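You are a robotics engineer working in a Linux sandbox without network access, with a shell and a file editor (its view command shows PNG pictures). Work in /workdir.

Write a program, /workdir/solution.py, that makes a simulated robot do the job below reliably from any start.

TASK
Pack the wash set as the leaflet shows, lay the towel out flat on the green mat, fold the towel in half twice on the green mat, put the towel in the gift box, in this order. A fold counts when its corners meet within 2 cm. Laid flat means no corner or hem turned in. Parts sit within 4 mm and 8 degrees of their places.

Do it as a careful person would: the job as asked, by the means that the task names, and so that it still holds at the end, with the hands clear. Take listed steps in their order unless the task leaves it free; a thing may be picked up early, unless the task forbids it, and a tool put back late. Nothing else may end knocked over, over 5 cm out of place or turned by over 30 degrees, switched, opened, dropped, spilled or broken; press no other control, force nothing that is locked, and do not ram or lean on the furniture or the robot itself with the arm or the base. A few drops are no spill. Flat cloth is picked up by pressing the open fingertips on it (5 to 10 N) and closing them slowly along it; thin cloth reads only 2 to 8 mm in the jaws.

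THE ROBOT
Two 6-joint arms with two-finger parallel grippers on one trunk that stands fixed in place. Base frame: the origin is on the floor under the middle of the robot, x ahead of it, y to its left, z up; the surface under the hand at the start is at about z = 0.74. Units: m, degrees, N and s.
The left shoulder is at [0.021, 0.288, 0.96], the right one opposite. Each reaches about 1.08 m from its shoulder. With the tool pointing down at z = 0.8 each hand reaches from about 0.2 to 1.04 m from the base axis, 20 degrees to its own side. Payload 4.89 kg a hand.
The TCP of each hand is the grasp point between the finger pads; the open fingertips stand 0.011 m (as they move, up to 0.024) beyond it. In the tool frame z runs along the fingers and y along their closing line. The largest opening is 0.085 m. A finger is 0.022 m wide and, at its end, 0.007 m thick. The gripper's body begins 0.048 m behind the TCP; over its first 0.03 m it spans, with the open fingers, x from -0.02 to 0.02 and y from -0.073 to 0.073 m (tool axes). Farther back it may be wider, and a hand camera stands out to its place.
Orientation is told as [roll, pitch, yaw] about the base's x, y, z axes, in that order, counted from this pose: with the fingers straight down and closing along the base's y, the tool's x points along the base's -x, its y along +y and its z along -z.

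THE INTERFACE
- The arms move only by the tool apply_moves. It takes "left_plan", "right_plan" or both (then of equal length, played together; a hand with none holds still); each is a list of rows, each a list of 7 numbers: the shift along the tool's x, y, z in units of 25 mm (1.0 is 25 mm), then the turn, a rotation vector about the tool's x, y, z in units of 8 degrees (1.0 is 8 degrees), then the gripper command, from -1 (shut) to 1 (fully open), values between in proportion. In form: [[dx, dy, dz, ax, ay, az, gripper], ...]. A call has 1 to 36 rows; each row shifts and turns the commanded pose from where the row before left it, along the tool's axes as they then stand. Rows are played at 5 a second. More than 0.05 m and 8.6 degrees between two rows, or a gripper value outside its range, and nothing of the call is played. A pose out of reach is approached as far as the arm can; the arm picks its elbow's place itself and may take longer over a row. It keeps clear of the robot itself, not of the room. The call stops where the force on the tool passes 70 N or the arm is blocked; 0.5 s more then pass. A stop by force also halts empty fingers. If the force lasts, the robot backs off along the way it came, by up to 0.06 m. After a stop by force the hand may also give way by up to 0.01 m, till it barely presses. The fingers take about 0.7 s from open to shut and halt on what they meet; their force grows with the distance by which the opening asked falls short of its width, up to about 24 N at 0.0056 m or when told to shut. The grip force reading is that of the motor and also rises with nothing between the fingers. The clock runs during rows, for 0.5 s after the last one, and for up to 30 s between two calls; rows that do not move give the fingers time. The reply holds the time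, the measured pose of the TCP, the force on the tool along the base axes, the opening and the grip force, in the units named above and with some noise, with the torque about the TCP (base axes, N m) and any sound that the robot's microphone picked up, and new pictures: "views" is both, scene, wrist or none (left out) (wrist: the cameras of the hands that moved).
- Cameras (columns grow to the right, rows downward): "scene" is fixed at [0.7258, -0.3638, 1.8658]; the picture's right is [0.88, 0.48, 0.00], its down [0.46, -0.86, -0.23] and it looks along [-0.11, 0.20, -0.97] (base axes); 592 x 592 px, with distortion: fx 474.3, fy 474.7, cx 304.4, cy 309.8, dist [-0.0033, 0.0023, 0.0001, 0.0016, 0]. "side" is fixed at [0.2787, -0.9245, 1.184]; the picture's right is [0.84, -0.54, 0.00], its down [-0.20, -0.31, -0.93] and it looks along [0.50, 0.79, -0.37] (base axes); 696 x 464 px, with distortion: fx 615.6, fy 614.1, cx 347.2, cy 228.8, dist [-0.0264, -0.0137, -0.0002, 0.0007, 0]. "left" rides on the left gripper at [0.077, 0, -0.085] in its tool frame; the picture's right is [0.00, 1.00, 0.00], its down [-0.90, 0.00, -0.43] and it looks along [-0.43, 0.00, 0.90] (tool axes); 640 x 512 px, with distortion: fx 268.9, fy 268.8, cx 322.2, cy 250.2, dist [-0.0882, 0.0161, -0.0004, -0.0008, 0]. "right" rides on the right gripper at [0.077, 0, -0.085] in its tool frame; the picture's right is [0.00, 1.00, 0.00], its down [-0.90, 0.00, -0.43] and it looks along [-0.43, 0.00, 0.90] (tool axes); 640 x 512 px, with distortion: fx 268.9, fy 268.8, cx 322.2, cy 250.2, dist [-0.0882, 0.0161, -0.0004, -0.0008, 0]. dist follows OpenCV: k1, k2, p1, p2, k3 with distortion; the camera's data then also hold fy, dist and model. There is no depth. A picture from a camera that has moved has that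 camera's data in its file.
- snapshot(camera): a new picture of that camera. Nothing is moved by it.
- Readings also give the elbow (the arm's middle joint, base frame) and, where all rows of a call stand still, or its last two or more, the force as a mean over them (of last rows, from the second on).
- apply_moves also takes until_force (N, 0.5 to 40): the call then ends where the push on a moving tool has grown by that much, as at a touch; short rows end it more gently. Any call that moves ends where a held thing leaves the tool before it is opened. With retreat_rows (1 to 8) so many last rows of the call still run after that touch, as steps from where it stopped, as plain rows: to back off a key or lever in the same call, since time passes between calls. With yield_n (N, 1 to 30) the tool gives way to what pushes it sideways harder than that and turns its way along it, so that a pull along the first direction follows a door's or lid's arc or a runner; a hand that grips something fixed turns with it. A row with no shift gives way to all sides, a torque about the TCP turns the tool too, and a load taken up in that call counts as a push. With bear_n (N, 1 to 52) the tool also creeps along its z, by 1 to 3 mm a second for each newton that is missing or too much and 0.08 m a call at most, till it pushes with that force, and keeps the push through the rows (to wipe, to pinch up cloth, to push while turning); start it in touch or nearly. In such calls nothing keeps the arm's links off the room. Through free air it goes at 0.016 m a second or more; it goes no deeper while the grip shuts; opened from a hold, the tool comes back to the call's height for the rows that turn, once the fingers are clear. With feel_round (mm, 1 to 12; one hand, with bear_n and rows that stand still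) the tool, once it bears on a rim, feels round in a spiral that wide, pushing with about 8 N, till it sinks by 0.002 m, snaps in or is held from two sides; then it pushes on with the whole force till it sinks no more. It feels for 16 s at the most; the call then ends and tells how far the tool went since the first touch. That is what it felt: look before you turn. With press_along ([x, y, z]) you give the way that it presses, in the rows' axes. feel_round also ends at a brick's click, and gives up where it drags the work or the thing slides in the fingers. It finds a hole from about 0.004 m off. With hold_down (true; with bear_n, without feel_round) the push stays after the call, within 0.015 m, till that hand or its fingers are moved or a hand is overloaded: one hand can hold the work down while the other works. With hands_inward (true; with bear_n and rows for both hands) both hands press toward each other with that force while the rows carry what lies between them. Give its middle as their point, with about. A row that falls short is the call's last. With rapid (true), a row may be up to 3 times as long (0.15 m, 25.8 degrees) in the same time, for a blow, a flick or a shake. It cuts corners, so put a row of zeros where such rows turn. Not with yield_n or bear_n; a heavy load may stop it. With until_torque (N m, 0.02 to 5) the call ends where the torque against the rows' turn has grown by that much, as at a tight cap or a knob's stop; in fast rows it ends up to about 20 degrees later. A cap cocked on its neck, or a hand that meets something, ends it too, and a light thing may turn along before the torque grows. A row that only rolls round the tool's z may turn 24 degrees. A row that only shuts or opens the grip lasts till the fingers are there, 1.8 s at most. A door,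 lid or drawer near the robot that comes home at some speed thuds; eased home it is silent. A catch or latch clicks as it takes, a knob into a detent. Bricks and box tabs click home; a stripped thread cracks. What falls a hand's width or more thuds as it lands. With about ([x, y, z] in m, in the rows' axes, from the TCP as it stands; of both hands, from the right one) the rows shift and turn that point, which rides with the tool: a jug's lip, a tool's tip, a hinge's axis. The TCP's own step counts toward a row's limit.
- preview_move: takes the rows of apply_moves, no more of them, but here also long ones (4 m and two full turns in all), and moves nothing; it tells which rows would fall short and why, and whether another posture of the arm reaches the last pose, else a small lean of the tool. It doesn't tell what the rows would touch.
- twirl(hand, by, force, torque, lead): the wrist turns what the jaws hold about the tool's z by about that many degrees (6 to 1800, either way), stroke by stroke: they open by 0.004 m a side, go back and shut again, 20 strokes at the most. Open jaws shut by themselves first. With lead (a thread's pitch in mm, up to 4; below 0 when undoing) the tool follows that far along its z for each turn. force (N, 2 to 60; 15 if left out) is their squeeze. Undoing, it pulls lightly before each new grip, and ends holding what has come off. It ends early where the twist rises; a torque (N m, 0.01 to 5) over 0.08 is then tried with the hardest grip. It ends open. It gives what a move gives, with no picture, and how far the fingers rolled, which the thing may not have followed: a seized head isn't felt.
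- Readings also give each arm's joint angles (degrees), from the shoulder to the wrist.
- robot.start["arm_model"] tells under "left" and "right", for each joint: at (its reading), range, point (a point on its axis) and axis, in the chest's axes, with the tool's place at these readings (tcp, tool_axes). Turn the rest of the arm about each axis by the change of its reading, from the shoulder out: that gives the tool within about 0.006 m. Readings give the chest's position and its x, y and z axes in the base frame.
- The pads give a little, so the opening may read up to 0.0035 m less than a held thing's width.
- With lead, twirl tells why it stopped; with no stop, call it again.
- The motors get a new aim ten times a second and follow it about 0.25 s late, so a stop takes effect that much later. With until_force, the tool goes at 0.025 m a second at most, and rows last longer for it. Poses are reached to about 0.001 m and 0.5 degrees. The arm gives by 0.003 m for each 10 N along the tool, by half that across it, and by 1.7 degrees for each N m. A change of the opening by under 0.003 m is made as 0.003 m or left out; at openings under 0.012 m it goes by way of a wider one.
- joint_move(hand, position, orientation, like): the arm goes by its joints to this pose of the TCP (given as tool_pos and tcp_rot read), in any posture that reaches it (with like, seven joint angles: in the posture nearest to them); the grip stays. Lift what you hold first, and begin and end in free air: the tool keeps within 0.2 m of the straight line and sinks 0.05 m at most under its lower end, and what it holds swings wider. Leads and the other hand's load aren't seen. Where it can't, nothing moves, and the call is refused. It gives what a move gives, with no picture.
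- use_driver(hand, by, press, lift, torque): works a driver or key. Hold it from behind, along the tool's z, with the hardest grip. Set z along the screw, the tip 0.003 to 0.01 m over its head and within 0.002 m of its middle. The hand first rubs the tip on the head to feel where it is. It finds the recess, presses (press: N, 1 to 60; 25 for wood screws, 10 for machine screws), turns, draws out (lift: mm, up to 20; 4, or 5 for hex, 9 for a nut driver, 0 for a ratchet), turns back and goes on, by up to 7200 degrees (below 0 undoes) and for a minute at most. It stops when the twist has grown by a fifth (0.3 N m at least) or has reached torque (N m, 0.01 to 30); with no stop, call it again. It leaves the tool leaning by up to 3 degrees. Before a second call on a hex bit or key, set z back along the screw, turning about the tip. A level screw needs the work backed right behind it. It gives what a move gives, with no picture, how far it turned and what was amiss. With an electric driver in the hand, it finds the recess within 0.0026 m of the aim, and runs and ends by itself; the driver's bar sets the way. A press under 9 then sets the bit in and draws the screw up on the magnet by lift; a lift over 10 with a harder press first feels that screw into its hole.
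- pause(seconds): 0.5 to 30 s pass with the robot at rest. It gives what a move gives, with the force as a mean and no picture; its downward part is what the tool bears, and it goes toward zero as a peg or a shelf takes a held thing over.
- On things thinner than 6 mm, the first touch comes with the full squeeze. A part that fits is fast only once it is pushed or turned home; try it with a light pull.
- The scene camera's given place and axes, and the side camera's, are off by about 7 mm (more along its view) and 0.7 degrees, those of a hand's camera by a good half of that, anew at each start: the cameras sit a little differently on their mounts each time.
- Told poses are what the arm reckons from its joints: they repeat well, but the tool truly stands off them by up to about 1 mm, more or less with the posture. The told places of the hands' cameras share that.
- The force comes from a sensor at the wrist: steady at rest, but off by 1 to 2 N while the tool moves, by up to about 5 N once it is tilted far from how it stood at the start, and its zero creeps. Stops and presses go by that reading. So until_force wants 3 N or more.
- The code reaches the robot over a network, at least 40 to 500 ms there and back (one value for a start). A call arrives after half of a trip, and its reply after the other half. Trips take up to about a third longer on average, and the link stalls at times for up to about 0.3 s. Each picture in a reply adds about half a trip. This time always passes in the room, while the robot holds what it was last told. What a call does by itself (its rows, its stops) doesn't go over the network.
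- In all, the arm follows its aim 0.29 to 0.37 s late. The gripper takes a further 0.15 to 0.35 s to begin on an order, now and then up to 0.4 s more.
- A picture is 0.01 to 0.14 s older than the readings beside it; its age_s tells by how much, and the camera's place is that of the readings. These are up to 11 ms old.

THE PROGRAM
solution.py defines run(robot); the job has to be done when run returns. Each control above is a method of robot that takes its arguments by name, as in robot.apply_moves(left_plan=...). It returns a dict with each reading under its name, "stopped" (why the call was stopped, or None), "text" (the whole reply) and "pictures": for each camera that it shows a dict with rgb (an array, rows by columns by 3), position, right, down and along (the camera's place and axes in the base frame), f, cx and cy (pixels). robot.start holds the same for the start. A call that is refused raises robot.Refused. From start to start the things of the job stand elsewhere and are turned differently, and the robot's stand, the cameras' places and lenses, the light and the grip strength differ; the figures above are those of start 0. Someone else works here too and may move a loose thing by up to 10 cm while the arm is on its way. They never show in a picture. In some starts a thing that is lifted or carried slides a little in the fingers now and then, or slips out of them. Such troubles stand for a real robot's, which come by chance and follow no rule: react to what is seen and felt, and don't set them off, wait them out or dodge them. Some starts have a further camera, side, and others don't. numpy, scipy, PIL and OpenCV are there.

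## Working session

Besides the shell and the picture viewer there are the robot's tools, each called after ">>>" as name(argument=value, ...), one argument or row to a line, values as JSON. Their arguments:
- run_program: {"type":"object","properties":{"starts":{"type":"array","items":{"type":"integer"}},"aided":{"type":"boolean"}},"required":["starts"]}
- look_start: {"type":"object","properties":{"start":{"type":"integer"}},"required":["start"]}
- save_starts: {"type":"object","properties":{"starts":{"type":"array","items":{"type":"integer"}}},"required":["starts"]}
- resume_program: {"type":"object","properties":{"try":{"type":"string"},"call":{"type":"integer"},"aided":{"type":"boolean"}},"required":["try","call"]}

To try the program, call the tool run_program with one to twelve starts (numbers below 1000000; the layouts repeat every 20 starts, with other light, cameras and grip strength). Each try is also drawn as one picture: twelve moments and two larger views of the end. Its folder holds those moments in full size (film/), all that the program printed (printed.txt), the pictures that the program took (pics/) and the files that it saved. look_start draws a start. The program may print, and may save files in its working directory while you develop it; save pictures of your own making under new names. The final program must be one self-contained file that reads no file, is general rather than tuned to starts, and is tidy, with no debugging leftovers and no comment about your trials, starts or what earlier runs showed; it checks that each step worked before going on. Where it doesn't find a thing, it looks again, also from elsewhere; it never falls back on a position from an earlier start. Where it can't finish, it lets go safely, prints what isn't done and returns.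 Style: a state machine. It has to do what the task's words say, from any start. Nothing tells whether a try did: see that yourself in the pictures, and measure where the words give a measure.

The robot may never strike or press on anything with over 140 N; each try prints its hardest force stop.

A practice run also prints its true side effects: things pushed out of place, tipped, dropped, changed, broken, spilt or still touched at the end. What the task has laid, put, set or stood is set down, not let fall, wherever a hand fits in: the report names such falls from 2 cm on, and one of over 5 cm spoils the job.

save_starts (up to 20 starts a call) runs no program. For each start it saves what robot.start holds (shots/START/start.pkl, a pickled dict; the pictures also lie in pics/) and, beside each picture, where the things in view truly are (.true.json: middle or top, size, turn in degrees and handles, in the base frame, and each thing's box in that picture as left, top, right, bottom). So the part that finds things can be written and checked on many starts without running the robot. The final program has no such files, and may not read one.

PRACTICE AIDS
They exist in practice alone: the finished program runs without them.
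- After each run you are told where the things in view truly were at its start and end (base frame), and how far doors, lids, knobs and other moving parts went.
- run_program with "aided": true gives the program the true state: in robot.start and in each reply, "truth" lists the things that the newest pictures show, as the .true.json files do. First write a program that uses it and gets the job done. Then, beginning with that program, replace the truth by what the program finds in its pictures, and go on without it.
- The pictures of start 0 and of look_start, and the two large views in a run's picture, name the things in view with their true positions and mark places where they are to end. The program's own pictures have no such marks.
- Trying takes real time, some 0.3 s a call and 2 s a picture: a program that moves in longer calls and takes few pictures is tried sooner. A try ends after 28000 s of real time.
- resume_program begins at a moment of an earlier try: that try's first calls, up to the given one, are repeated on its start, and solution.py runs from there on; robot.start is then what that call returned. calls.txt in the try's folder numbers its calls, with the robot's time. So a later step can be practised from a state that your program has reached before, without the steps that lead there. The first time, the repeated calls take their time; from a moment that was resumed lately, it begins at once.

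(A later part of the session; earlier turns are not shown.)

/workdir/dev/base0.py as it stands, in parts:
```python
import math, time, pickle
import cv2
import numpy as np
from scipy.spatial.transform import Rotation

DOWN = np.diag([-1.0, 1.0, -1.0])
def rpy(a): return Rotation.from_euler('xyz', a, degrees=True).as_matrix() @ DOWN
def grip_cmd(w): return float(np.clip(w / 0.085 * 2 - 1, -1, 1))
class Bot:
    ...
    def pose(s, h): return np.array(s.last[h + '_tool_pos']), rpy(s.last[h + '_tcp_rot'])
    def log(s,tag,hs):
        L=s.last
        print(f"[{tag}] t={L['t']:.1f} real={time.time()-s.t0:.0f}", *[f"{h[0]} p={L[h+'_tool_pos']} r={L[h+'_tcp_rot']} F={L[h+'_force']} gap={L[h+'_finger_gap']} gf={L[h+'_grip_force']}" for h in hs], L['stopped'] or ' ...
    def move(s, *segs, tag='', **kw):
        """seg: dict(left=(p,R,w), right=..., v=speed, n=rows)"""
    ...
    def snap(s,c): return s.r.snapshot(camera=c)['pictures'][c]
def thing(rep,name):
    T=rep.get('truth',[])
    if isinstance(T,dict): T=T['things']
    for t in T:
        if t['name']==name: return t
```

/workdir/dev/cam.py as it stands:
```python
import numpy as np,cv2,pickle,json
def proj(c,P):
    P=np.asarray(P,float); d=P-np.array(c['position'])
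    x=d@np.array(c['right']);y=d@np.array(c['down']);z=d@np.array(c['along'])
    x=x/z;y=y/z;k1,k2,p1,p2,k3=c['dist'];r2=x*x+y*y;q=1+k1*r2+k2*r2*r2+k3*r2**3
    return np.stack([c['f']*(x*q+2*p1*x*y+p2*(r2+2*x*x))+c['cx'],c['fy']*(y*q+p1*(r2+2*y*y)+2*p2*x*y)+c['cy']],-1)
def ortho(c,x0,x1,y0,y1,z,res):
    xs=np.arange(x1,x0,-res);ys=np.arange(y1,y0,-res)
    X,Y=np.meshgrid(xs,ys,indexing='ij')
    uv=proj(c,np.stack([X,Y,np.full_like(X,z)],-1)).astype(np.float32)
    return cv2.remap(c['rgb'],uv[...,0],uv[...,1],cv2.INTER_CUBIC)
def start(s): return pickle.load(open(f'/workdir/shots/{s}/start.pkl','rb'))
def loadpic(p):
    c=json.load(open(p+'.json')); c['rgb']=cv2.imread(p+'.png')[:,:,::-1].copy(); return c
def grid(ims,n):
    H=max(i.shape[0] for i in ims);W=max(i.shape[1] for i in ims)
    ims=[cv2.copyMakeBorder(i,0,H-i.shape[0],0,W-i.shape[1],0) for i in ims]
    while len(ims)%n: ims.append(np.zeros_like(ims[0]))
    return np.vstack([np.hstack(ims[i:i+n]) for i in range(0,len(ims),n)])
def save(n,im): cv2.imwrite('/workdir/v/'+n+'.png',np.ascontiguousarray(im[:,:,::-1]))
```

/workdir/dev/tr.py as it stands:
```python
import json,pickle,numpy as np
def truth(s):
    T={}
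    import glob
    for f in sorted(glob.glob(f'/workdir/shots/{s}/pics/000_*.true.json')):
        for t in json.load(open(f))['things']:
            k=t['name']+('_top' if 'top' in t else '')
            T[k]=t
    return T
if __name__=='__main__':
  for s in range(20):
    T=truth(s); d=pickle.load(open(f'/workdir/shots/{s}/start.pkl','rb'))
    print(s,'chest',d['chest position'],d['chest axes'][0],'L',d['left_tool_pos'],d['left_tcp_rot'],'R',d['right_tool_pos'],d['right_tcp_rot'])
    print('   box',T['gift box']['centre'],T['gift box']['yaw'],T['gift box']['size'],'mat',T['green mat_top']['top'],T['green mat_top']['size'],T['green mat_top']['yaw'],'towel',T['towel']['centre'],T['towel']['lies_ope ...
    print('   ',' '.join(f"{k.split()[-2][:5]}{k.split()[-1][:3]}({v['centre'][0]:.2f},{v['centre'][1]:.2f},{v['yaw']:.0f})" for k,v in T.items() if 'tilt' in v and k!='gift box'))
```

View /workdir/v/a.png

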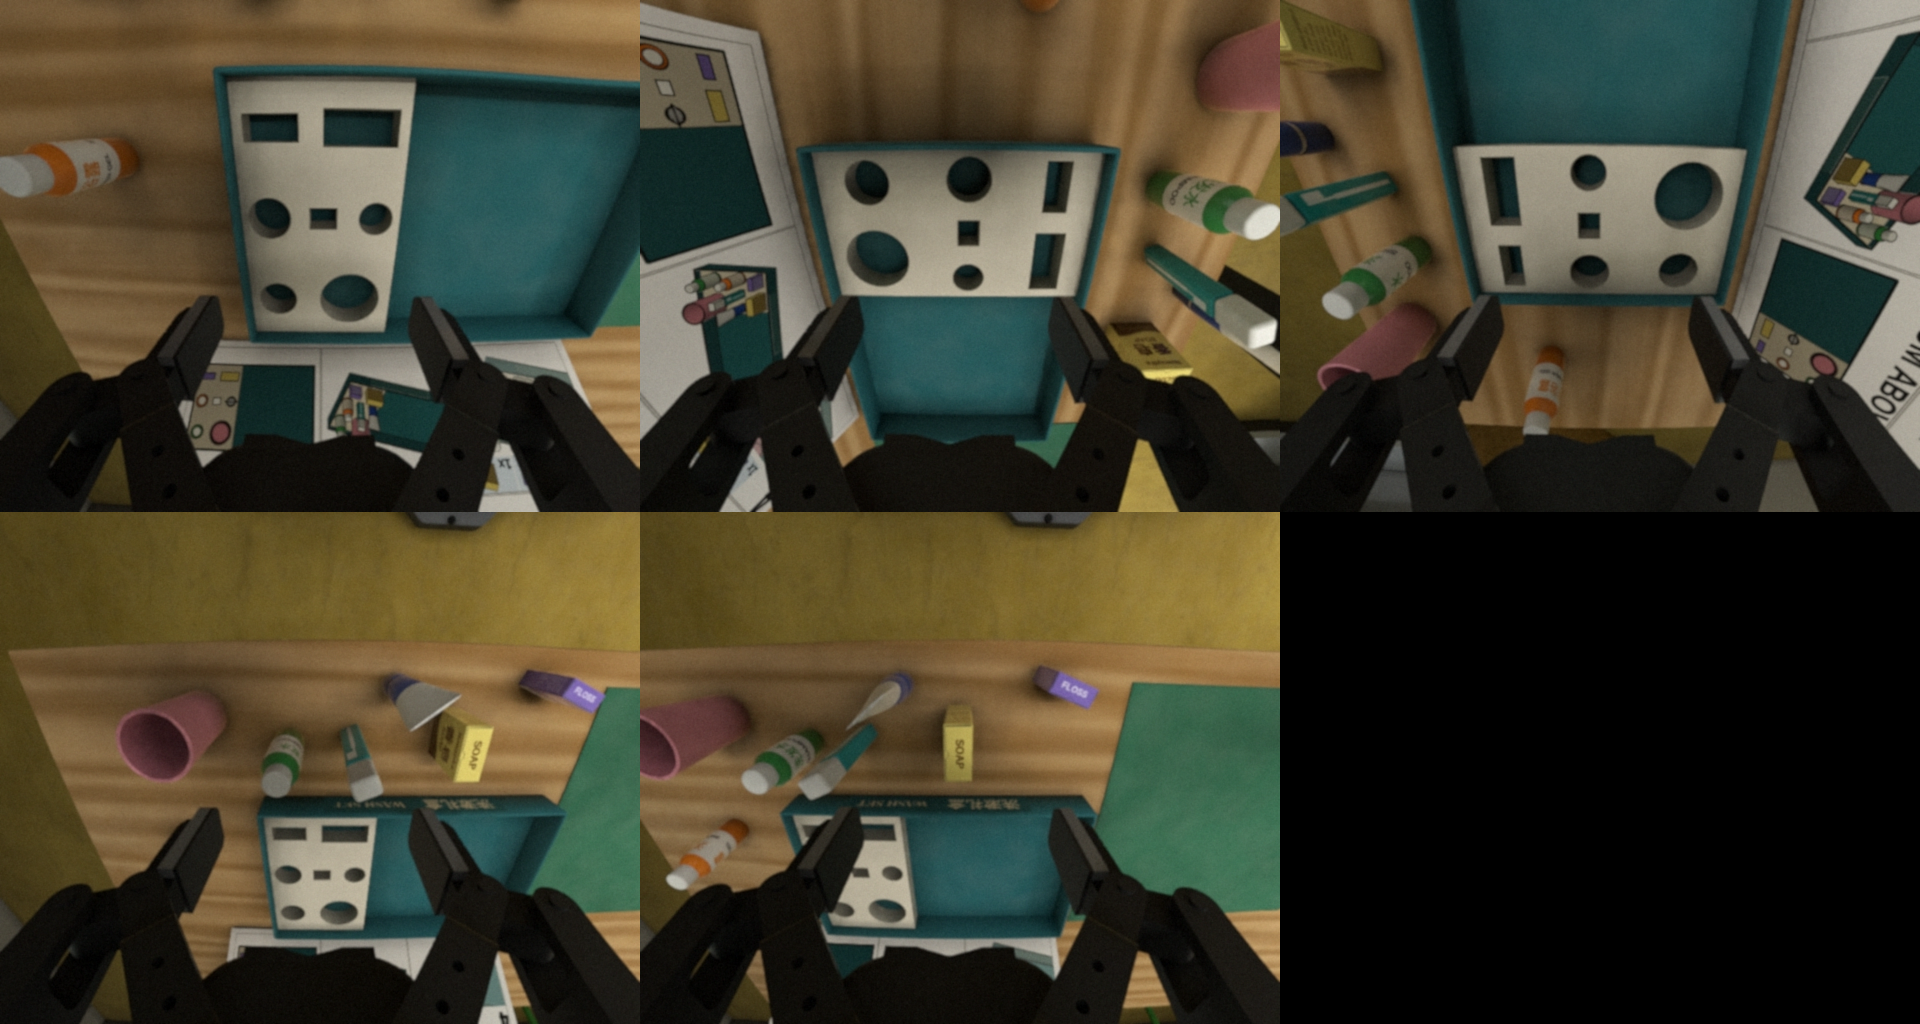

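View /workdir/v/b.png

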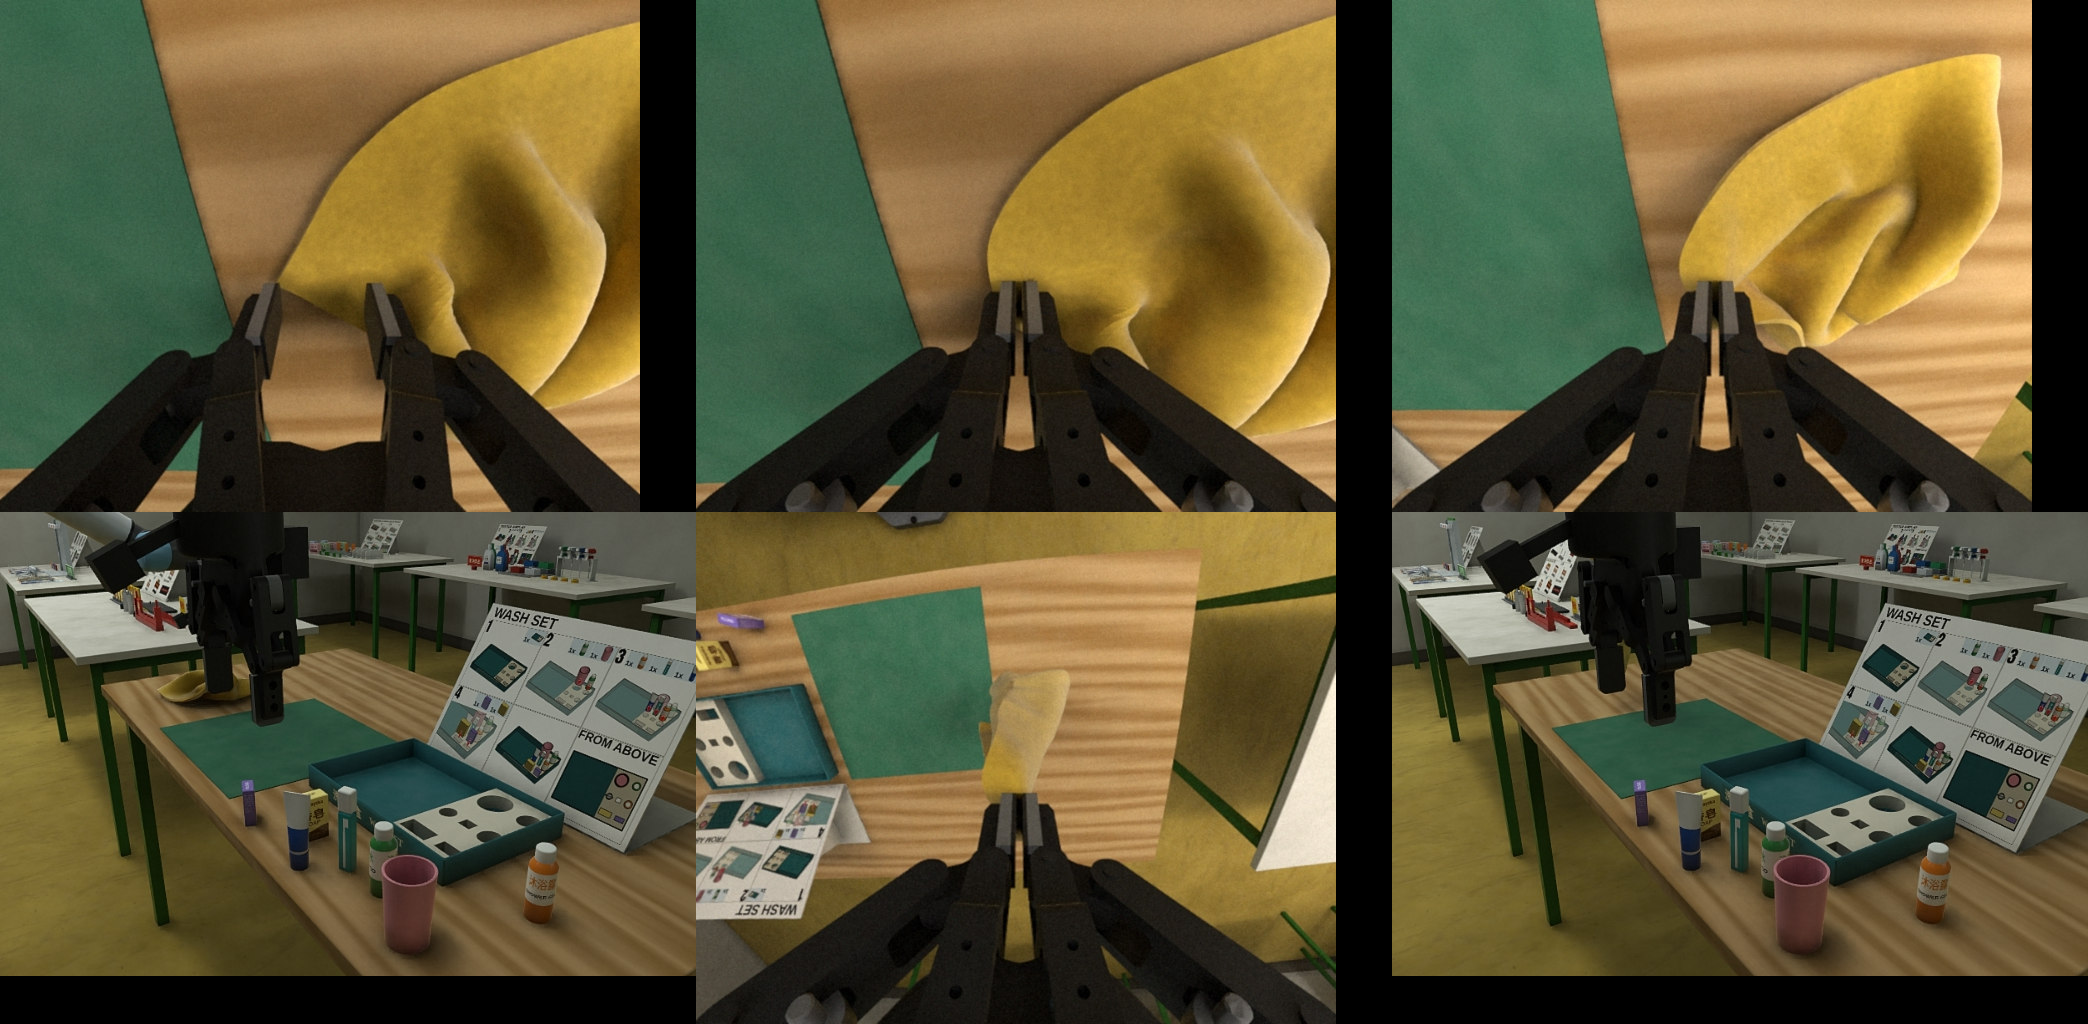

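```bash
cd /workdir/dev; cat >> base0.py <<'E'

def tool(yaw, tilt=0.0):
    """tilt>0: fingers point away from the camera side"""
    return rpy([0, -tilt, yaw])
def tip_out(w): return 0.011 + math.sqrt(0.0575**2 - (0.037 - (0.0854 - w) / 2)**2) - 0.044
def stretch(h, p, R):
    sg = 1 if h == 'right' else -1
    W = np.asarray(p) - 0.242 * R[:, 2] - np.array([0.06, -0.42 * sg, 0.96])
    r = math.hypot(W[0], W[1])
    a = math.atan2(W[1], W[0]) - sg * math.asin(min(1, 0.134 / r))
    n = np.array([-math.sin(a), math.cos(a), 0])
    u = np.cross(R[:, 2], n); u /= np.linalg.norm(u)
    return float(np.linalg.norm(W - 0.1 * u - sg * 0.134 * n))
def tcp_for(tip, R, w): return np.asarray(tip) - R[:, 2] * tip_out(w)
def need_tilt(h, tip, yaw, t0=0, lim=0.795):
    for t in range(int(t0), 70, 2):
        if stretch(h, tcp_for(tip, tool(yaw, t), 0), tool(yaw, t)) < lim: return t
    return 70
def pinch(b, G, w=0.04, F=7, views=None, z=0.742):
    """G: hand -> (xy, yaw, tilt)"""
    R = {h: tool(g[1], g[2]) for h, g in G.items()}
    at = lambda h, dz: (tcp_for([G[h][0][0], G[h][0][1], z + dz + 0.011 * abs(math.sin(math.radians(G[h][2])))], R[h], w), R[h], w)
    b.move({h: at(h, 0.10) for h in G}, {**{h: at(h, 0.008) for h in G}, 'v': 0.15}, tag='above')
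    b.move({**{h: (None, None, w) for h in G}, 'n': 4}, {**{h: (None, None, 0.0) for h in G}, 'n': 8}, {**{h: (None, None, 0.0) for h in G}, 'n': 3}, bear_n=F, tag='pinch', views=views)
def tipat(tip, yaw, tilt, w=0.0):
    R = tool(yaw, tilt); return (tcp_for(tip, R, w), R, w)
PARK = {'left': ([0.42, 0.55, 1.08], tool(0), 0.085), 'right': ([0.42, -0.55, 1.08], tool(0), 0.085)}
def corners(rep):
    T = thing(rep, 'towel'); print('   corners', T and (T['own_corners'], T['lies_open']))
    return np.array(T['own_corners'])
def overview(b, mat, h='left'):
    sg = 1 if h == 'left' else -1
    rep = b.move({h: ([mat[0] - 0.04, mat[1] + 0.05 * sg, 1.03], tool(0, -12), 0.085)}, views='wrist', tag='over')
    return corners(rep)
E
python3 - <<'E'
exec(open('/workdir/dev/base0.py').read())
print(stretch('right',[0.5363, -0.2584, 1.0844],tool(0)), math.hypot(0.3876,0.3665))
print(stretch('left',[0.5799, 0.1281, 0.9867],tool(0)), math.hypot(math.hypot(0.4594,0.1417),0.2685))
print(tool(0,20)[:,2])
for tip in ([0.98,0.05,0.745],[0.995,0.05,1.03],[0.70,0.05,0.745],[0.78,0.39,0.745],[0.85,0.1,0.745]): print(tip,need_tilt('right',tip,0),need_tilt('right',tip,25))
E
cat > e2.py <<'E'
def run(robot):
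    b=Bot(robot)
    T=thing(robot.start,'towel'); c=np.array(T['own_corners'][2]); m=np.array(T['centre'])
    mat=np.array(thing(robot.start,'green mat')['top'])
    u=m-c;u[2]=0;u/=np.linalg.norm(u)
    p=c+u*0.022
    yaw=np.degrees(np.arctan2(u[1],u[0]))-90
    b.move(dict(right=PARK['right']))
    pinch(b,{'left':(p,yaw,need_tilt('left',p,yaw))})
    q=np.array([mat[0]-0.08,mat[1]-0.12,0.77])
    b.move(dict(left=tipat([p[0],p[1]-0.02,0.77],yaw,need_tilt('left',p,yaw))),dict(left=tipat(q,yaw,need_tilt('left',q,yaw)),v=0.15),dict(left=tipat(q+[0,-0.015,-0.02],yaw,need_tilt('left',q,yaw))),tag='drag')
    b.move(dict(left=(None,None,0.04),n=4),dict(left=(b.pose('left')[0]+[0,0,0.08],None,None)),tag='rel')
    overview(b,mat)
E
cat base0.py e2.py > ../solution.py
```

```text
0.5313298746406143 0.53343791578777
0.5509518646762366 0.5506537024301208
[ 0.34202014  0.         -0.93969262]
[0.98, 0.05, 0.745] 42 34
[0.995, 0.05, 1.03] 58 48
[0.7, 0.05, 0.745] 0 0
[0.78, 0.39, 0.745] 70 70
[0.85, 0.1, 0.745] 12 10
```

>>> run_program(
  starts=[0,3,7,8],
  aided=true,
)

```text
start 0: the program ran to its end; ended at 20 s after 6 calls; force stops 0; side effects: none; picture: runs/003_start0/film.png
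truly, at the start (base frame, m): tooth mug middle [0.62, -0.503, 0.785], turned -72.0 degrees; shampoo bottle middle [0.649, -0.417, 0.786], turned 130.0 degrees; shower gel bottle middle [0.771, -0.551, 0.786], turned -139.0 degrees; toothpaste tube middle [0.59, -0.313, 0.793], turned 129.0 degrees; travel toothbrush middle [0.639, -0.353, 0.797], turned -66.0 degrees; guest soap middle [0.636, -0.257, 0.773], turned 0.0 degrees; floss pack middle [0.585, -0.167, 0.769], turned 69.0 degrees; towel middle [0.763, 0.457, 0.759], its own corners [[0.733, 0.541, 0.745], [0.813, 0.446, 0.742], [0.751, 0.326, 0.743], [0.667, 0.498, 0.744]], 35% lying open; green mat top [0.77, 0.105, 0.742], turned -90.0 degrees; gift box top [0.825, -0.218, 0.744], turned -90.0 degrees; gift box middle [0.825, -0.28, 0.76], turned -90.0 degrees
truly, at the end (base frame, m): tooth mug middle [0.62, -0.503, 0.785], turned -72.0 degrees; shampoo bottle middle [0.649, -0.417, 0.786], turned 130.0 degrees; shower gel bottle middle [0.771, -0.551, 0.786], turned -139.0 degrees; toothpaste tube middle [0.59, -0.313, 0.793], turned 129.0 degrees; travel toothbrush middle [0.639, -0.353, 0.797], turned -66.0 degrees; guest soap middle [0.636, -0.257, 0.773], turned 0.0 degrees; floss pack middle [0.585, -0.167, 0.769], turned 69.0 degrees; towel middle [0.705, 0.154, 0.75], its own corners [[0.805, 0.315, 0.747], [0.775, 0.209, 0.745], [0.68, -0.049, 0.745], [0.577, 0.203, 0.743]], 68% lying open; green mat top [0.77, 0.105, 0.742], turned -90.0 degrees; gift box top [0.825, -0.218, 0.744], turned -90.0 degrees
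[] t=2.3 real=3 r p=[0.4201, -0.5492, 1.0798] r=[0.2, -0.1, 0.0] F=[-0.4, -0.1, 0.0] gap=0.0853 gf=0.0 
[above] t=5.4 real=7 l p=[0.7533, 0.3484, 0.773] r=[-0.1, 0.1, -5.1] F=[0.3, 0.0, 0.2] gap=0.04 gf=0.0 
[pinch] t=11.3 real=31 l p=[0.7538, 0.348, 0.7686] r=[0.0, 0.0, -5.1] F=[0.1, -1.3, 6.4] gap=0.0036 gf=23.6 
[drag] t=14.7 real=48 l p=[0.688, -0.0294, 0.7712] r=[0.1, 0.1, -5.6] F=[-0.5, 1.1, 3.4] gap=0.0036 gf=24.1 
[rel] t=17.6 real=58 l p=[0.6886, -0.0293, 0.8503] r=[0.0, 0.0, -5.6] F=[0.1, 0.0, -0.8] gap=0.0403 gf=0.1 
[over] t=19.6 real=62 l p=[0.7287, 0.1556, 1.0299] r=[0.0, 11.9, 0.5] F=[0.3, -0.3, 0.1] gap=0.0853 gf=0.1 
   corners ([[0.805, 0.315, 0.747], [0.775, 0.209, 0.745], [0.68, -0.049, 0.745], [0.577, 0.203, 0.743]], 0.68)

start 3: the program ran to its end; ended at 24 s after 6 calls; force stops 0; side effects: none; picture: runs/003_start3/film.png
truly, at the start (base frame, m): tooth mug middle [0.508, -0.223, 0.785], turned 44.0 degrees; shampoo bottle middle [0.55, -0.039, 0.786], turned -28.0 degrees; shower gel bottle middle [0.571, -0.312, 0.786], turned -108.0 degrees; toothpaste tube middle [0.513, -0.37, 0.793], turned -112.0 degrees; travel toothbrush middle [0.506, -0.127, 0.797], turned -116.0 degrees; guest soap middle [0.721, -0.423, 0.773], turned 87.0 degrees; floss pack middle [0.547, -0.119, 0.769], turned -96.0 degrees; towel middle [0.605, 0.449, 0.758], its own corners [[0.61, 0.538, 0.744], [0.655, 0.422, 0.743], [0.535, 0.32, 0.745], [0.532, 0.512, 0.743]], 37% lying open; green mat top [0.67, 0.205, 0.742], turned -90.0 degrees; gift box top [0.725, -0.118, 0.744], turned -90.0 degrees; gift box middle [0.725, -0.18, 0.76], turned -90.0 degrees
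truly, at the end (base frame, m): tooth mug middle [0.508, -0.223, 0.785], turned 44.0 degrees; shampoo bottle middle [0.55, -0.039, 0.786], turned -28.0 degrees; shower gel bottle middle [0.571, -0.312, 0.786], turned -108.0 degrees; toothpaste tube middle [0.513, -0.37, 0.793], turned -112.0 degrees; travel toothbrush middle [0.506, -0.127, 0.797], turned -116.0 degrees; guest soap middle [0.721, -0.423, 0.773], turned 87.0 degrees; floss pack middle [0.547, -0.119, 0.769], turned -96.0 degrees; towel middle [0.594, 0.253, 0.75], its own corners [[0.678, 0.42, 0.747], [0.657, 0.31, 0.745], [0.588, 0.048, 0.745], [0.46, 0.296, 0.743]], 68% lying open; green mat top [0.67, 0.205, 0.742], turned -90.0 degrees; gift box top [0.725, -0.118, 0.744], turned -90.0 degrees
[] t=3.2 real=4 r p=[0.4193, -0.5497, 1.0813] r=[0.2, -0.1, 0.0] F=[-0.4, 0.1, -0.4] gap=0.0853 gf=0.1 
[above] t=6.0 real=8 l p=[0.5457, 0.3392, 0.7728] r=[0.1, 0.0, -28.5] F=[0.3, -0.3, -0.1] gap=0.04 gf=0.1 
[pinch] t=16.1 real=46 l p=[0.5458, 0.3393, 0.7693] r=[0.4, -0.1, -28.4] F=[0.7, 0.8, 6.6] gap=0.0052 gf=5.9 
[drag] t=18.9 real=60 l p=[0.5889, 0.0692, 0.7719] r=[-0.4, 0.0, -28.4] F=[0.2, 0.2, 0.3] gap=0.0031 gf=42.4 
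[rel] t=22.1 real=69 l p=[0.5894, 0.0691, 0.8522] r=[-0.3, -0.1, -28.5] F=[0.2, -0.2, 0.0] gap=0.0403 gf=0.0 
[over] t=24.2 real=74 l p=[0.6301, 0.2553, 1.0293] r=[-0.2, 12.3, 0.1] F=[0.3, 0.5, -0.2] gap=0.0853 gf=0.1 
   corners ([[0.678, 0.42, 0.747], [0.657, 0.31, 0.745], [0.588, 0.048, 0.745], [0.46, 0.296, 0.743]], 0.68)

start 7: the program ran to its end; ended at 29 s after 6 calls; force stops 0; side effects: none; picture: runs/003_start7/film.png
truly, at the start (base frame, m): tooth mug middle [0.616, -0.329, 0.785], turned 85.0 degrees; shampoo bottle middle [0.601, -0.022, 0.786], turned 101.0 degrees; shower gel bottle middle [0.685, -0.39, 0.786], turned 63.0 degrees; toothpaste tube middle [0.624, -0.189, 0.793], turned -125.0 degrees; travel toothbrush middle [0.586, -0.135, 0.797], turned -113.0 degrees; guest soap middle [0.644, -0.086, 0.773], turned 86.0 degrees; floss pack middle [0.654, -0.023, 0.769], turned -61.0 degrees; towel middle [0.784, 0.524, 0.758], its own corners [[0.738, 0.604, 0.745], [0.835, 0.525, 0.742], [0.785, 0.388, 0.745], [0.68, 0.556, 0.743]], 36% lying open; green mat top [0.77, 0.205, 0.742], turned -90.0 degrees; gift box top [0.825, -0.118, 0.744], turned -90.0 degrees; gift box middle [0.825, -0.18, 0.76], turned -90.0 degrees
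truly, at the end (base frame, m): tooth mug middle [0.616, -0.329, 0.785], turned 85.0 degrees; shampoo bottle middle [0.601, -0.022, 0.786], turned 101.0 degrees; shower gel bottle middle [0.685, -0.39, 0.786], turned 63.0 degrees; toothpaste tube middle [0.624, -0.189, 0.793], turned -125.0 degrees; travel toothbrush middle [0.586, -0.135, 0.797], turned -113.0 degrees; guest soap middle [0.644, -0.086, 0.773], turned 86.0 degrees; floss pack middle [0.654, -0.023, 0.769], turned -61.0 degrees; towel middle [0.72, 0.247, 0.751], its own corners [[0.83, 0.404, 0.747], [0.795, 0.298, 0.745], [0.682, 0.046, 0.745], [0.59, 0.306, 0.745]], 68% lying open; green mat top [0.77, 0.205, 0.742], turned -90.0 degrees; gift box top [0.825, -0.118, 0.744], turned -90.0 degrees
[] t=2.8 real=3 r p=[0.4201, -0.5495, 1.079] r=[0.2, -0.1, 0.0] F=[-0.2, 0.4, 0.6] gap=0.0853 gf=0.0 
[above] t=5.9 real=8 l p=[0.7845, 0.41, 0.7721] r=[0.2, 0.2, 0.4] F=[-0.4, 0.0, 0.0] gap=0.04 gf=0.0 
[pinch] t=20.8 real=70 l p=[0.7852, 0.41, 0.7669] r=[0.3, -0.3, 0.4] F=[-0.5, 1.2, 7.1] gap=0.0059 gf=4.8 
[drag] t=24.1 real=85 l p=[0.6894, 0.0688, 0.7731] r=[-0.2, 0.3, 0.3] F=[0.0, 0.1, 0.0] gap=0.0031 gf=41.4 
[rel] t=27.0 real=91 l p=[0.6898, 0.0691, 0.8535] r=[-0.2, 0.3, 0.3] F=[-0.4, 0.7, -0.2] gap=0.0403 gf=0.0 
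[over] t=29.1 real=96 l p=[0.7292, 0.2558, 1.0294] r=[-0.1, 11.9, 0.3] F=[-0.4, -0.8, -0.4] gap=0.0849 gf=0.1 
   corners ([[0.83, 0.404, 0.747], [0.795, 0.298, 0.745], [0.682, 0.046, 0.745], [0.59, 0.306, 0.745]], 0.68)

start 8: the program ran to its end; ended at 25 s after 6 calls; force stops 0; side effects: none; picture: runs/003_start8/film.png
truly, at the start (base frame, m): tooth mug middle [0.761, -0.538, 0.785], turned 99.0 degrees; shampoo bottle middle [0.741, -0.417, 0.786], turned 61.0 degrees; shower gel bottle middle [0.675, -0.169, 0.786], turned 28.0 degrees; toothpaste tube middle [0.758, -0.309, 0.793], turned -45.0 degrees; travel toothbrush middle [0.738, -0.358, 0.797], turned -80.0 degrees; guest soap middle [0.754, -0.189, 0.773], turned -118.0 degrees; floss pack middle [0.688, -0.269, 0.769], turned -97.0 degrees; towel middle [0.915, 0.367, 0.757], its own corners [[0.931, 0.455, 0.743], [0.957, 0.333, 0.743], [0.829, 0.259, 0.743], [0.856, 0.445, 0.744]], 37% lying open; green mat top [0.87, 0.055, 0.742], turned -90.0 degrees; gift box top [0.925, -0.268, 0.744], turned -90.0 degrees; gift box middle [0.925, -0.33, 0.76], turned -90.0 degrees
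truly, at the end (base frame, m): tooth mug middle [0.761, -0.538, 0.785], turned 99.0 degrees; shampoo bottle middle [0.741, -0.417, 0.786], turned 61.0 degrees; shower gel bottle middle [0.675, -0.169, 0.786], turned 28.0 degrees; toothpaste tube middle [0.758, -0.309, 0.793], turned -45.0 degrees; travel toothbrush middle [0.738, -0.358, 0.797], turned -80.0 degrees; guest soap middle [0.754, -0.189, 0.773], turned -118.0 degrees; floss pack middle [0.688, -0.269, 0.769], turned -97.0 degrees; towel middle [0.828, 0.103, 0.75], its own corners [[0.949, 0.252, 0.747], [0.899, 0.148, 0.745], [0.782, -0.099, 0.745], [0.726, 0.152, 0.745]], 67% lying open; green mat top [0.87, 0.055, 0.742], turned -90.0 degrees; gift box top [0.925, -0.268, 0.744], turned -90.0 degrees
[] t=2.4 real=3 r p=[0.4198, -0.5491, 1.0801] r=[0.1, -0.2, 0.0] F=[0.1, 0.2, 0.4] gap=0.0852 gf=0.1 
[above] t=5.7 real=8 l p=[0.8422, 0.276, 0.7731] r=[0.0, 0.2, -38.6] F=[-0.1, 0.1, 0.9] gap=0.0404 gf=0.0 
[pinch] t=16.0 real=50 l p=[0.8428, 0.2765, 0.7671] r=[0.3, 0.2, -38.4] F=[-0.7, 1.0, 6.0] gap=0.0052 gf=6.4 
[drag] t=19.4 real=65 l p=[0.7882, -0.0795, 0.7731] r=[-0.5, -0.1, -38.8] F=[0.2, 0.3, 0.2] gap=0.0048 gf=5.7 
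[rel] t=22.3 real=72 l p=[0.788, -0.0795, 0.8533] r=[-0.5, -0.2, -38.8] F=[-0.1, 0.3, -0.6] gap=0.04 gf=0.0 
[over] t=24.4 real=77 l p=[0.8194, 0.0645, 0.991] r=[-0.5, 9.1, -8.5] F=[-0.4, -0.3, 0.1] gap=0.0784 gf=0.0 
   corners ([[0.949, 0.252, 0.747], [0.899, 0.148, 0.745], [0.782, -0.099, 0.745], [0.726, 0.152, 0.745]], 0.67)
```

```bash
cd /workdir/runs; ls; cut -c1-200 003_start0/printed.txt
```

```text
002_start0
003_start0
003_start3
003_start7
003_start8
[] t=2.3 real=3 r p=[0.4201, -0.5492, 1.0798] r=[0.2, -0.1, 0.0] F=[-0.4, -0.1, 0.0] gap=0.0853 gf=0.0 
[above] t=5.4 real=7 l p=[0.7533, 0.3484, 0.773] r=[-0.1, 0.1, -5.1] F=[0.3, 0.0, 0.2] gap=0.04 gf=0.0 
[pinch] t=11.3 real=31 l p=[0.7538, 0.348, 0.7686] r=[0.0, 0.0, -5.1] F=[0.1, -1.3, 6.4] gap=0.0036 gf=23.6 
[drag] t=14.7 real=48 l p=[0.688, -0.0294, 0.7712] r=[0.1, 0.1, -5.6] F=[-0.5, 1.1, 3.4] gap=0.0036 gf=24.1 
[rel] t=17.6 real=58 l p=[0.6886, -0.0293, 0.8503] r=[0.0, 0.0, -5.6] F=[0.1, 0.0, -0.8] gap=0.0403 gf=0.1 
[over] t=19.6 real=62 l p=[0.7287, 0.1556, 1.0299] r=[0.0, 11.9, 0.5] F=[0.3, -0.3, 0.1] gap=0.0853 gf=0.1 
   corners ([[0.805, 0.315, 0.747], [0.775, 0.209, 0.745], [0.68, -0.049, 0.745], [0.577, 0.203, 0.743]], 0.68)
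```

```bash
cd /workdir/dev; cat >> cam.py <<'E'
import glob,os,re
def pics(run,cam='*'): return [p[:-4] for p in sorted(glob.glob(f'/workdir/runs/{run}/pics/*_{cam}.png'))]
def label(im,t):
    im=np.ascontiguousarray(im); cv2.putText(im,str(t),(4,18),0,.6,(255,255,255),2); return im
E
python3 - <<'E'
from cam import *
from tr import truth
ims=[]
for s in (0,3,7,8):
    m=truth(s)['green mat_top']['top']
    c=loadpic(pics(f'003_start{s}','left')[-1])
    ims.append(label(ortho(c,m[0]-.25,m[0]+.22,m[1]-.22,m[1]+.3,0.745,0.0012),s))
save('a',grid(ims,4))
E
```

```text
(no output)
```

View /workdir/v/a.png

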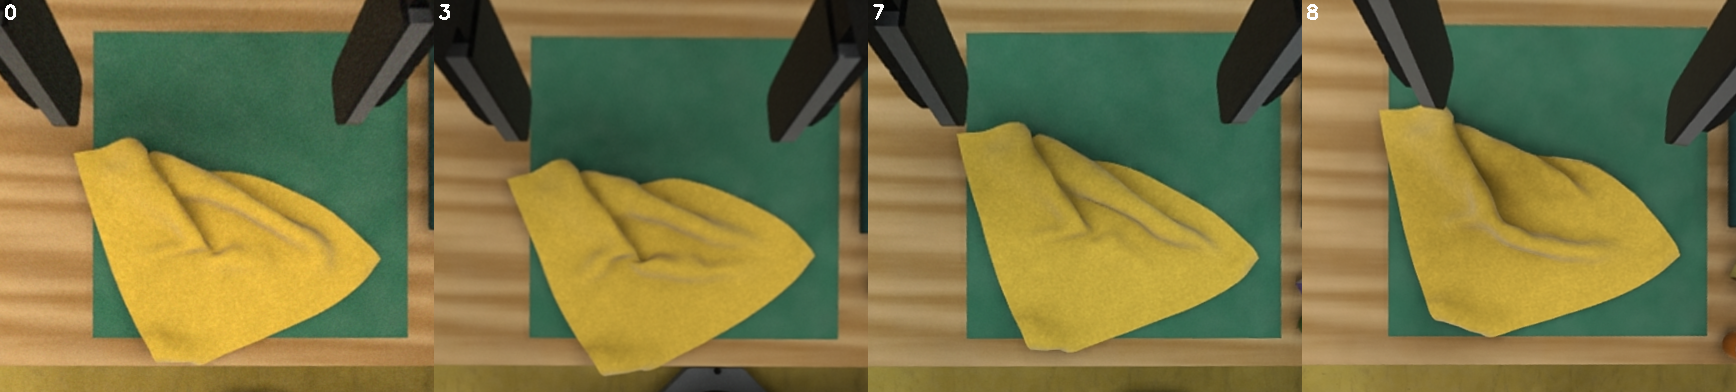

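```bash
cd /workdir/dev; python3 - <<'E'
s=open('base0.py').read()
s=s.replace("import cv2\n","import cv2\n_LOG=open('log.txt','w')\ndef print(*a):\n    _LOG.write(' '.join(map(str,a))+'\\n'); _LOG.flush()\n")
s=s.replace("""    b.move({**{h: (None, None, w) for h in G}, 'n': 4}, {**{h: (None, None, 0.0) for h in G}, 'n': 8}, {**{h: (None, None, 0.0) for h in G}, 'n': 3}, bear_n=F, tag='pinch', views=views)""",
"""    b.move({**{h: (None, None, w) for h in G}, 'n': 5}, {**{h: (None, None, 0.016) for h in G}, 'n': steps}, {**{h: (None, None, 0.0) for h in G}, 'n': 1},{**{h: (None, None, 0.0) for h in G}, 'n': 2}, bear_n=F, tag='pinch', views=views)""")
s=s.replace("views=None, z=0.742)","views=None, z=0.742, steps=2)")
s+='''
def proj(c,P):
    P=np.asarray(P,float); d=P-np.array(c['position'])
    x=d@np.array(c['right']);y=d@np.array(c['down']);z=d@np.array(c['along'])
    x=x/z;y=y/z;k1,k2,p1,p2,k3=c['dist'];r2=x*x+y*y;q=1+k1*r2+k2*r2*r2+k3*r2**3
    return np.stack([c['f']*(x*q+2*p1*x*y+p2*(r2+2*x*x))+c['cx'],c['fy']*(y*q+p1*(r2+2*y*y)+2*p2*x*y)+c['cy']],-1)
def outline(c,mat,res=0.0015):
    xs=np.arange(mat[0]-0.215,mat[0]+0.25,res);ys=np.arange(mat[1]-0.2,mat[1]+0.45,res)
    X,Y=np.meshgrid(xs,ys,indexing='ij')
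    uv=proj(c,np.stack([X,Y,np.full_like(X,0.745)],-1)).astype(np.float32)
    im=cv2.GaussianBlur(cv2.remap(c['rgb'],uv[...,0],uv[...,1],cv2.INTER_LINEAR).astype(np.float32),(0,0),1)+4
    f=np.log(im[...,1]**2/im[...,0]/im[...,2])
    m=((f>0.55)&(im[...,0]>im[...,1])&(im[...,0]>60)).astype(np.uint8)
    cs,_=cv2.findContours(m,cv2.RETR_EXTERNAL,cv2.CHAIN_APPROX_NONE)
    k=max(cs,key=cv2.contourArea)[:,0]
    return np.stack([xs[k[:,1]],ys[k[:,0]]],1)
def unit(v): v=np.asarray(v,float); return v/np.linalg.norm(v)
def release(b,hs,w=0.03,up=0.08,out=None):
    b.move({**{h:(None,None,w) for h in hs}},{**{h:(None,None,w) for h in hs},'n':1},{**{h:(b.pose(h)[0]+[0,0,up]+(out[h] if out else np.zeros(3)),None,None) for h in hs},'v':0.1},tag='rel')
def both(tips,yaws=None,t0=0,**k):
    return {**{h:tipat(p,(yaws or {}).get(h,0),need_tilt(h,p,(yaws or {}).get(h,0),t0)) for h,p in tips.items()},**k}
def look(b,mat):
    b.move(dict(right=([0.5,-0.35,1.05],tool(0),0.085),left=([mat[0]-0.12,mat[1]+0.15,1.0],tool(0,0),0.085)))
    rep=b.move(dict(left=([mat[0]-0.01,mat[1]+0.06,1.05],tool(0,0),0.085)),views='wrist',tag='over')
    return corners(rep),rep['pictures']['left']
'''
open('base0.py','w').write(s)
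E
cat > e3.py <<'E'
def lay(b,mat,A,B,span,off=0.0):
    """right takes A, left takes B"""
    d=B-A; yaw=np.degrees(np.arctan2(d[1],d[0]))-90
    Y={'left':yaw,'right':yaw}
    pinch(b,{h:(p,yaw,need_tilt(h,[p[0],p[1],0.745],yaw)) for h,p in (('right',A),('left',B))},w=0.035,views='wrist')
    x0=mat[0]-0.185+0.03+0.015
    yr=mat[1]-0.15+0.015; 
    def at(x,z,t0=0,**k): return both({'right':[x,yr,z],'left':[x,yr+span,z]},t0=t0,**k)
    b.move(both({'right':[A[0],A[1],0.85],'left':[B[0],B[1],0.85]},Y),at(x0+0.1,1.09),{'left':(None,)*3,'n':3},tag='lifted')
    b.snap('side')
    b.move(at(x0+0.31,1.08),at(x0+0.30,1.04),tag='far')
    b.snap('side')
    b.move(at(x0+0.2,0.97,v=0.15),at(x0+0.1,0.87,v=0.15),at(x0+0.03,0.785,v=0.15),at(x0,0.752,v=0.1),tag='laid')
    b.snap('side')
    release(b,('left','right'))
def run(robot):
    b=Bot(robot)
    T=thing(robot.start,'towel'); c=np.array(T['own_corners'][2]); m=np.array(T['centre'])
    mat=np.array(thing(robot.start,'green mat')['top'])
    u=m-c;u[2]=0;u/=np.linalg.norm(u)
    p=c+u*0.022
    yaw=np.degrees(np.arctan2(u[1],u[0]))-90
    b.move(dict(right=PARK['right']))
    pinch(b,{'left':(p,yaw,need_tilt('left',p,yaw))})
    q=np.array([mat[0]-0.03,mat[1]-0.12,0.77])
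    b.move(dict(left=tipat([p[0],p[1]-0.02,0.77],yaw,need_tilt('left',p,yaw))),dict(left=tipat(q,yaw,need_tilt('left',q,yaw)),v=0.15),dict(left=tipat(q+[0,-0.015,-0.02],yaw,need_tilt('left',q,yaw))),tag='drag')
    release(b,['left'])
    C,pic=look(b,mat)
    O=outline(pic,mat)
    A=C[2,:2]; d=np.linalg.norm(O-A,axis=1); side=(O-A)@unit(C[3,:2]-A)
    k=np.where(abs(d-0.215)<0.003)[0]; k=k[np.argmin(O[k,0])]
    B=O[k]; e=unit(B-A); n=np.array([e[1],-e[0]])
    A2=A+e*0.017+n*0.012; B2=B+n*0.012
    print('A,B',A2,B2)
    lay(b,mat,A2,B2,np.linalg.norm(A2-B2))
    C,pic=look(b,mat)
    A=C[2,:2];B=C[3,:2]; e=unit(B-A); n=np.array([e[1],-e[0]])
    if np.linalg.norm(A-B)<0.26: return
    lay(b,mat,A+e*0.017+n*0.012,B-e*0.017+n*0.012,0.265)
    C,pic=look(b,mat)
    A=C[1,:2];B=C[0,:2]; e=unit(B-A); n=np.array([e[1],-e[0]])
    yaw=np.degrees(np.arctan2(e[1],e[0]))-90
    P={'right':A+e*0.017-n*0.012,'left':B-e*0.017-n*0.012}
    Q={'right':C[2,:2]+e*0.017+n*0.012,'left':C[3,:2]-e*0.017+n*0.012}
    pinch(b,{h:(p,yaw,need_tilt(h,[p[0],p[1],0.745],yaw)) for h,p in P.items()},w=0.035,views='wrist')
    segs=[]
    for s,z in ((0.08,0.05),(0.25,0.10),(0.5,0.125),(0.75,0.10),(0.92,0.05),(1,0.016)):
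        segs.append(both({h:[*(P[h]+(Q[h]-P[h])*s),0.742+z] for h in P},{h:yaw for h in P},t0=30*s,v=0.12))
    b.move(*segs,views='wrist',tag='fold')
    b.snap('side')
    release(b,('left','right'))
    C,pic=look(b,mat)
E
cat base0.py e3.py > ../solution.py
```

```text
(no output)
```

>>> run_program(
  starts=[0,3,6,19],
  aided=true,
)

```text
start 0: the program ran to its end; ended at 45 s after 18 calls; force stops 0; side effects: none; picture: runs/004_start0/film.png
truly, at the start (base frame, m): tooth mug middle [0.62, -0.503, 0.785], turned -72.0 degrees; shampoo bottle middle [0.649, -0.417, 0.786], turned 130.0 degrees; shower gel bottle middle [0.771, -0.551, 0.786], turned -139.0 degrees; toothpaste tube middle [0.59, -0.313, 0.793], turned 129.0 degrees; travel toothbrush middle [0.639, -0.353, 0.797], turned -66.0 degrees; guest soap middle [0.636, -0.257, 0.773], turned 0.0 degrees; floss pack middle [0.585, -0.167, 0.769], turned 69.0 degrees; towel middle [0.763, 0.457, 0.759], its own corners [[0.733, 0.541, 0.745], [0.813, 0.446, 0.742], [0.751, 0.326, 0.743], [0.667, 0.498, 0.744]], 35% lying open; green mat top [0.77, 0.105, 0.742], turned -90.0 degrees; gift box top [0.825, -0.218, 0.744], turned -90.0 degrees; gift box middle [0.825, -0.28, 0.76], turned -90.0 degrees
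truly, at the end (base frame, m): tooth mug middle [0.62, -0.503, 0.785], turned -72.0 degrees; shampoo bottle middle [0.649, -0.417, 0.786], turned 130.0 degrees; shower gel bottle middle [0.771, -0.551, 0.786], turned -139.0 degrees; toothpaste tube middle [0.59, -0.313, 0.793], turned 129.0 degrees; travel toothbrush middle [0.639, -0.353, 0.797], turned -66.0 degrees; guest soap middle [0.636, -0.257, 0.773], turned 0.0 degrees; floss pack middle [0.585, -0.167, 0.769], turned 69.0 degrees; towel middle [0.75, 0.089, 0.746], its own corners [[0.916, 0.221, 0.748], [0.861, -0.069, 0.745], [0.602, -0.039, 0.745], [0.671, 0.178, 0.746]], 93% lying open; green mat top [0.77, 0.105, 0.742], turned -90.0 degrees; gift box top [0.825, -0.218, 0.744], turned -90.0 degrees; gift box middle [0.825, -0.28, 0.76], turned -90.0 degrees

start 3: the program ran to its end; ended at 47 s after 18 calls; force stops 0; side effects: none; picture: runs/004_start3/film.png
truly, at the start (base frame, m): tooth mug middle [0.508, -0.223, 0.785], turned 44.0 degrees; shampoo bottle middle [0.55, -0.039, 0.786], turned -28.0 degrees; shower gel bottle middle [0.571, -0.312, 0.786], turned -108.0 degrees; toothpaste tube middle [0.513, -0.37, 0.793], turned -112.0 degrees; travel toothbrush middle [0.506, -0.127, 0.797], turned -116.0 degrees; guest soap middle [0.721, -0.423, 0.773], turned 87.0 degrees; floss pack middle [0.547, -0.119, 0.769], turned -96.0 degrees; towel middle [0.605, 0.449, 0.758], its own corners [[0.61, 0.538, 0.744], [0.655, 0.422, 0.743], [0.535, 0.32, 0.745], [0.532, 0.512, 0.743]], 37% lying open; green mat top [0.67, 0.205, 0.742], turned -90.0 degrees; gift box top [0.725, -0.118, 0.744], turned -90.0 degrees; gift box middle [0.725, -0.18, 0.76], turned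 -90.0 degrees
truly, at the end (base frame, m): tooth mug middle [0.508, -0.223, 0.785], turned 44.0 degrees; shampoo bottle middle [0.547, -0.047, 0.786], turned 2.0 degrees; shower gel bottle middle [0.571, -0.312, 0.786], turned -108.0 degrees; toothpaste tube middle [0.513, -0.37, 0.793], turned -112.0 degrees; travel toothbrush middle [0.474, -0.187, 0.75], turned -24.0 degrees; guest soap middle [0.721, -0.423, 0.773], turned 87.0 degrees; floss pack middle [0.547, -0.119, 0.769], turned -96.0 degrees; towel middle [0.657, 0.197, 0.746], its own corners [[0.818, 0.336, 0.749], [0.776, 0.042, 0.745], [0.511, 0.061, 0.745], [0.581, 0.268, 0.745]], 92% lying open; green mat top [0.67, 0.205, 0.742], turned -90.0 degrees; gift box top [0.725, -0.118, 0.744], turned -90.0 degrees; gift box middle [0.725, -0.18, 0.76], turned -90.0 degrees

start 6: the program ran to its end; ended at 58 s after 18 calls; force stops 0; side effects: ws paste on the floor; picture: runs/004_start6/film.png
truly, at the start (base frame, m): tooth mug middle [0.733, -0.352, 0.785], turned -85.0 degrees; shampoo bottle middle [0.695, -0.163, 0.786], turned 81.0 degrees; shower gel bottle middle [0.674, -0.274, 0.786], turned -60.0 degrees; toothpaste tube middle [0.71, -0.028, 0.793], turned 147.0 degrees; travel toothbrush middle [0.778, -0.254, 0.797], turned -75.0 degrees; guest soap middle [0.717, -0.218, 0.773], turned 161.0 degrees; floss pack middle [0.769, -0.111, 0.769], turned 48.0 degrees; towel middle [0.81, 0.483, 0.758], its own corners [[0.809, 0.573, 0.744], [0.863, 0.461, 0.743], [0.746, 0.35, 0.745], [0.732, 0.545, 0.744]], 37% lying open; green mat top [0.87, 0.205, 0.742], turned -90.0 degrees; gift box top [0.925, -0.118, 0.744], turned -90.0 degrees; gift box middle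 [0.925, -0.18, 0.76], turned -90.0 degrees
truly, at the end (base frame, m): tooth mug middle [0.733, -0.352, 0.785], turned -85.0 degrees; shampoo bottle middle [0.695, -0.163, 0.786], turned 81.0 degrees; shower gel bottle middle [0.674, -0.274, 0.786], turned -60.0 degrees; toothpaste tube middle [0.281, -0.242, 0.009], turned 118.0 degrees; travel toothbrush middle [0.778, -0.254, 0.797], turned -75.0 degrees; guest soap middle [0.717, -0.218, 0.773], turned 161.0 degrees; floss pack middle [0.769, -0.111, 0.769], turned 48.0 degrees; towel middle [0.847, 0.196, 0.747], its own corners [[1.008, 0.326, 0.75], [0.955, 0.04, 0.745], [0.714, 0.059, 0.745], [0.771, 0.251, 0.745]], 86% lying open; green mat top [0.87, 0.205, 0.742], turned -90.0 degrees; gift box top [0.925, -0.118, 0.744], turned -90.0 degrees

start 19: the program ran to its end; ended at 54 s after 18 calls; force stops 0; side effects: none; picture: runs/004_start19/film.png
truly, at the start (base frame, m): tooth mug middle [0.656, -0.285, 0.785], turned 76.0 degrees; shampoo bottle middle [0.653, -0.154, 0.786], turned -167.0 degrees; shower gel bottle middle [0.727, -0.462, 0.786], turned 48.0 degrees; toothpaste tube middle [0.727, -0.265, 0.793], turned -98.0 degrees; travel toothbrush middle [0.738, -0.343, 0.797], turned -85.0 degrees; guest soap middle [0.709, -0.4, 0.773], turned 11.0 degrees; floss pack middle [0.715, -0.152, 0.769], turned 22.0 degrees; towel middle [0.875, 0.393, 0.76], its own corners [[0.894, 0.478, 0.744], [0.908, 0.36, 0.742], [0.8, 0.292, 0.745], [0.818, 0.477, 0.743]], 34% lying open; green mat top [0.82, 0.105, 0.742], turned -90.0 degrees; gift box top [0.875, -0.218, 0.744], turned -90.0 degrees
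truly, at the end (base frame, m): tooth mug middle [0.656, -0.285, 0.785], turned 76.0 degrees; shampoo bottle middle [0.653, -0.154, 0.786], turned -167.0 degrees; shower gel bottle middle [0.727, -0.462, 0.786], turned 48.0 degrees; toothpaste tube middle [0.727, -0.265, 0.793], turned -98.0 degrees; travel toothbrush middle [0.738, -0.343, 0.797], turned -85.0 degrees; guest soap middle [0.709, -0.4, 0.773], turned 11.0 degrees; floss pack middle [0.715, -0.152, 0.769], turned 22.0 degrees; towel middle [0.803, 0.093, 0.746], its own corners [[0.96, 0.234, 0.75], [0.926, -0.06, 0.745], [0.655, -0.043, 0.745], [0.719, 0.156, 0.745]], 93% lying open; green mat top [0.82, 0.105, 0.742], turned -90.0 degrees; gift box top [0.875, -0.218, 0.744], turned -90.0 degrees
```

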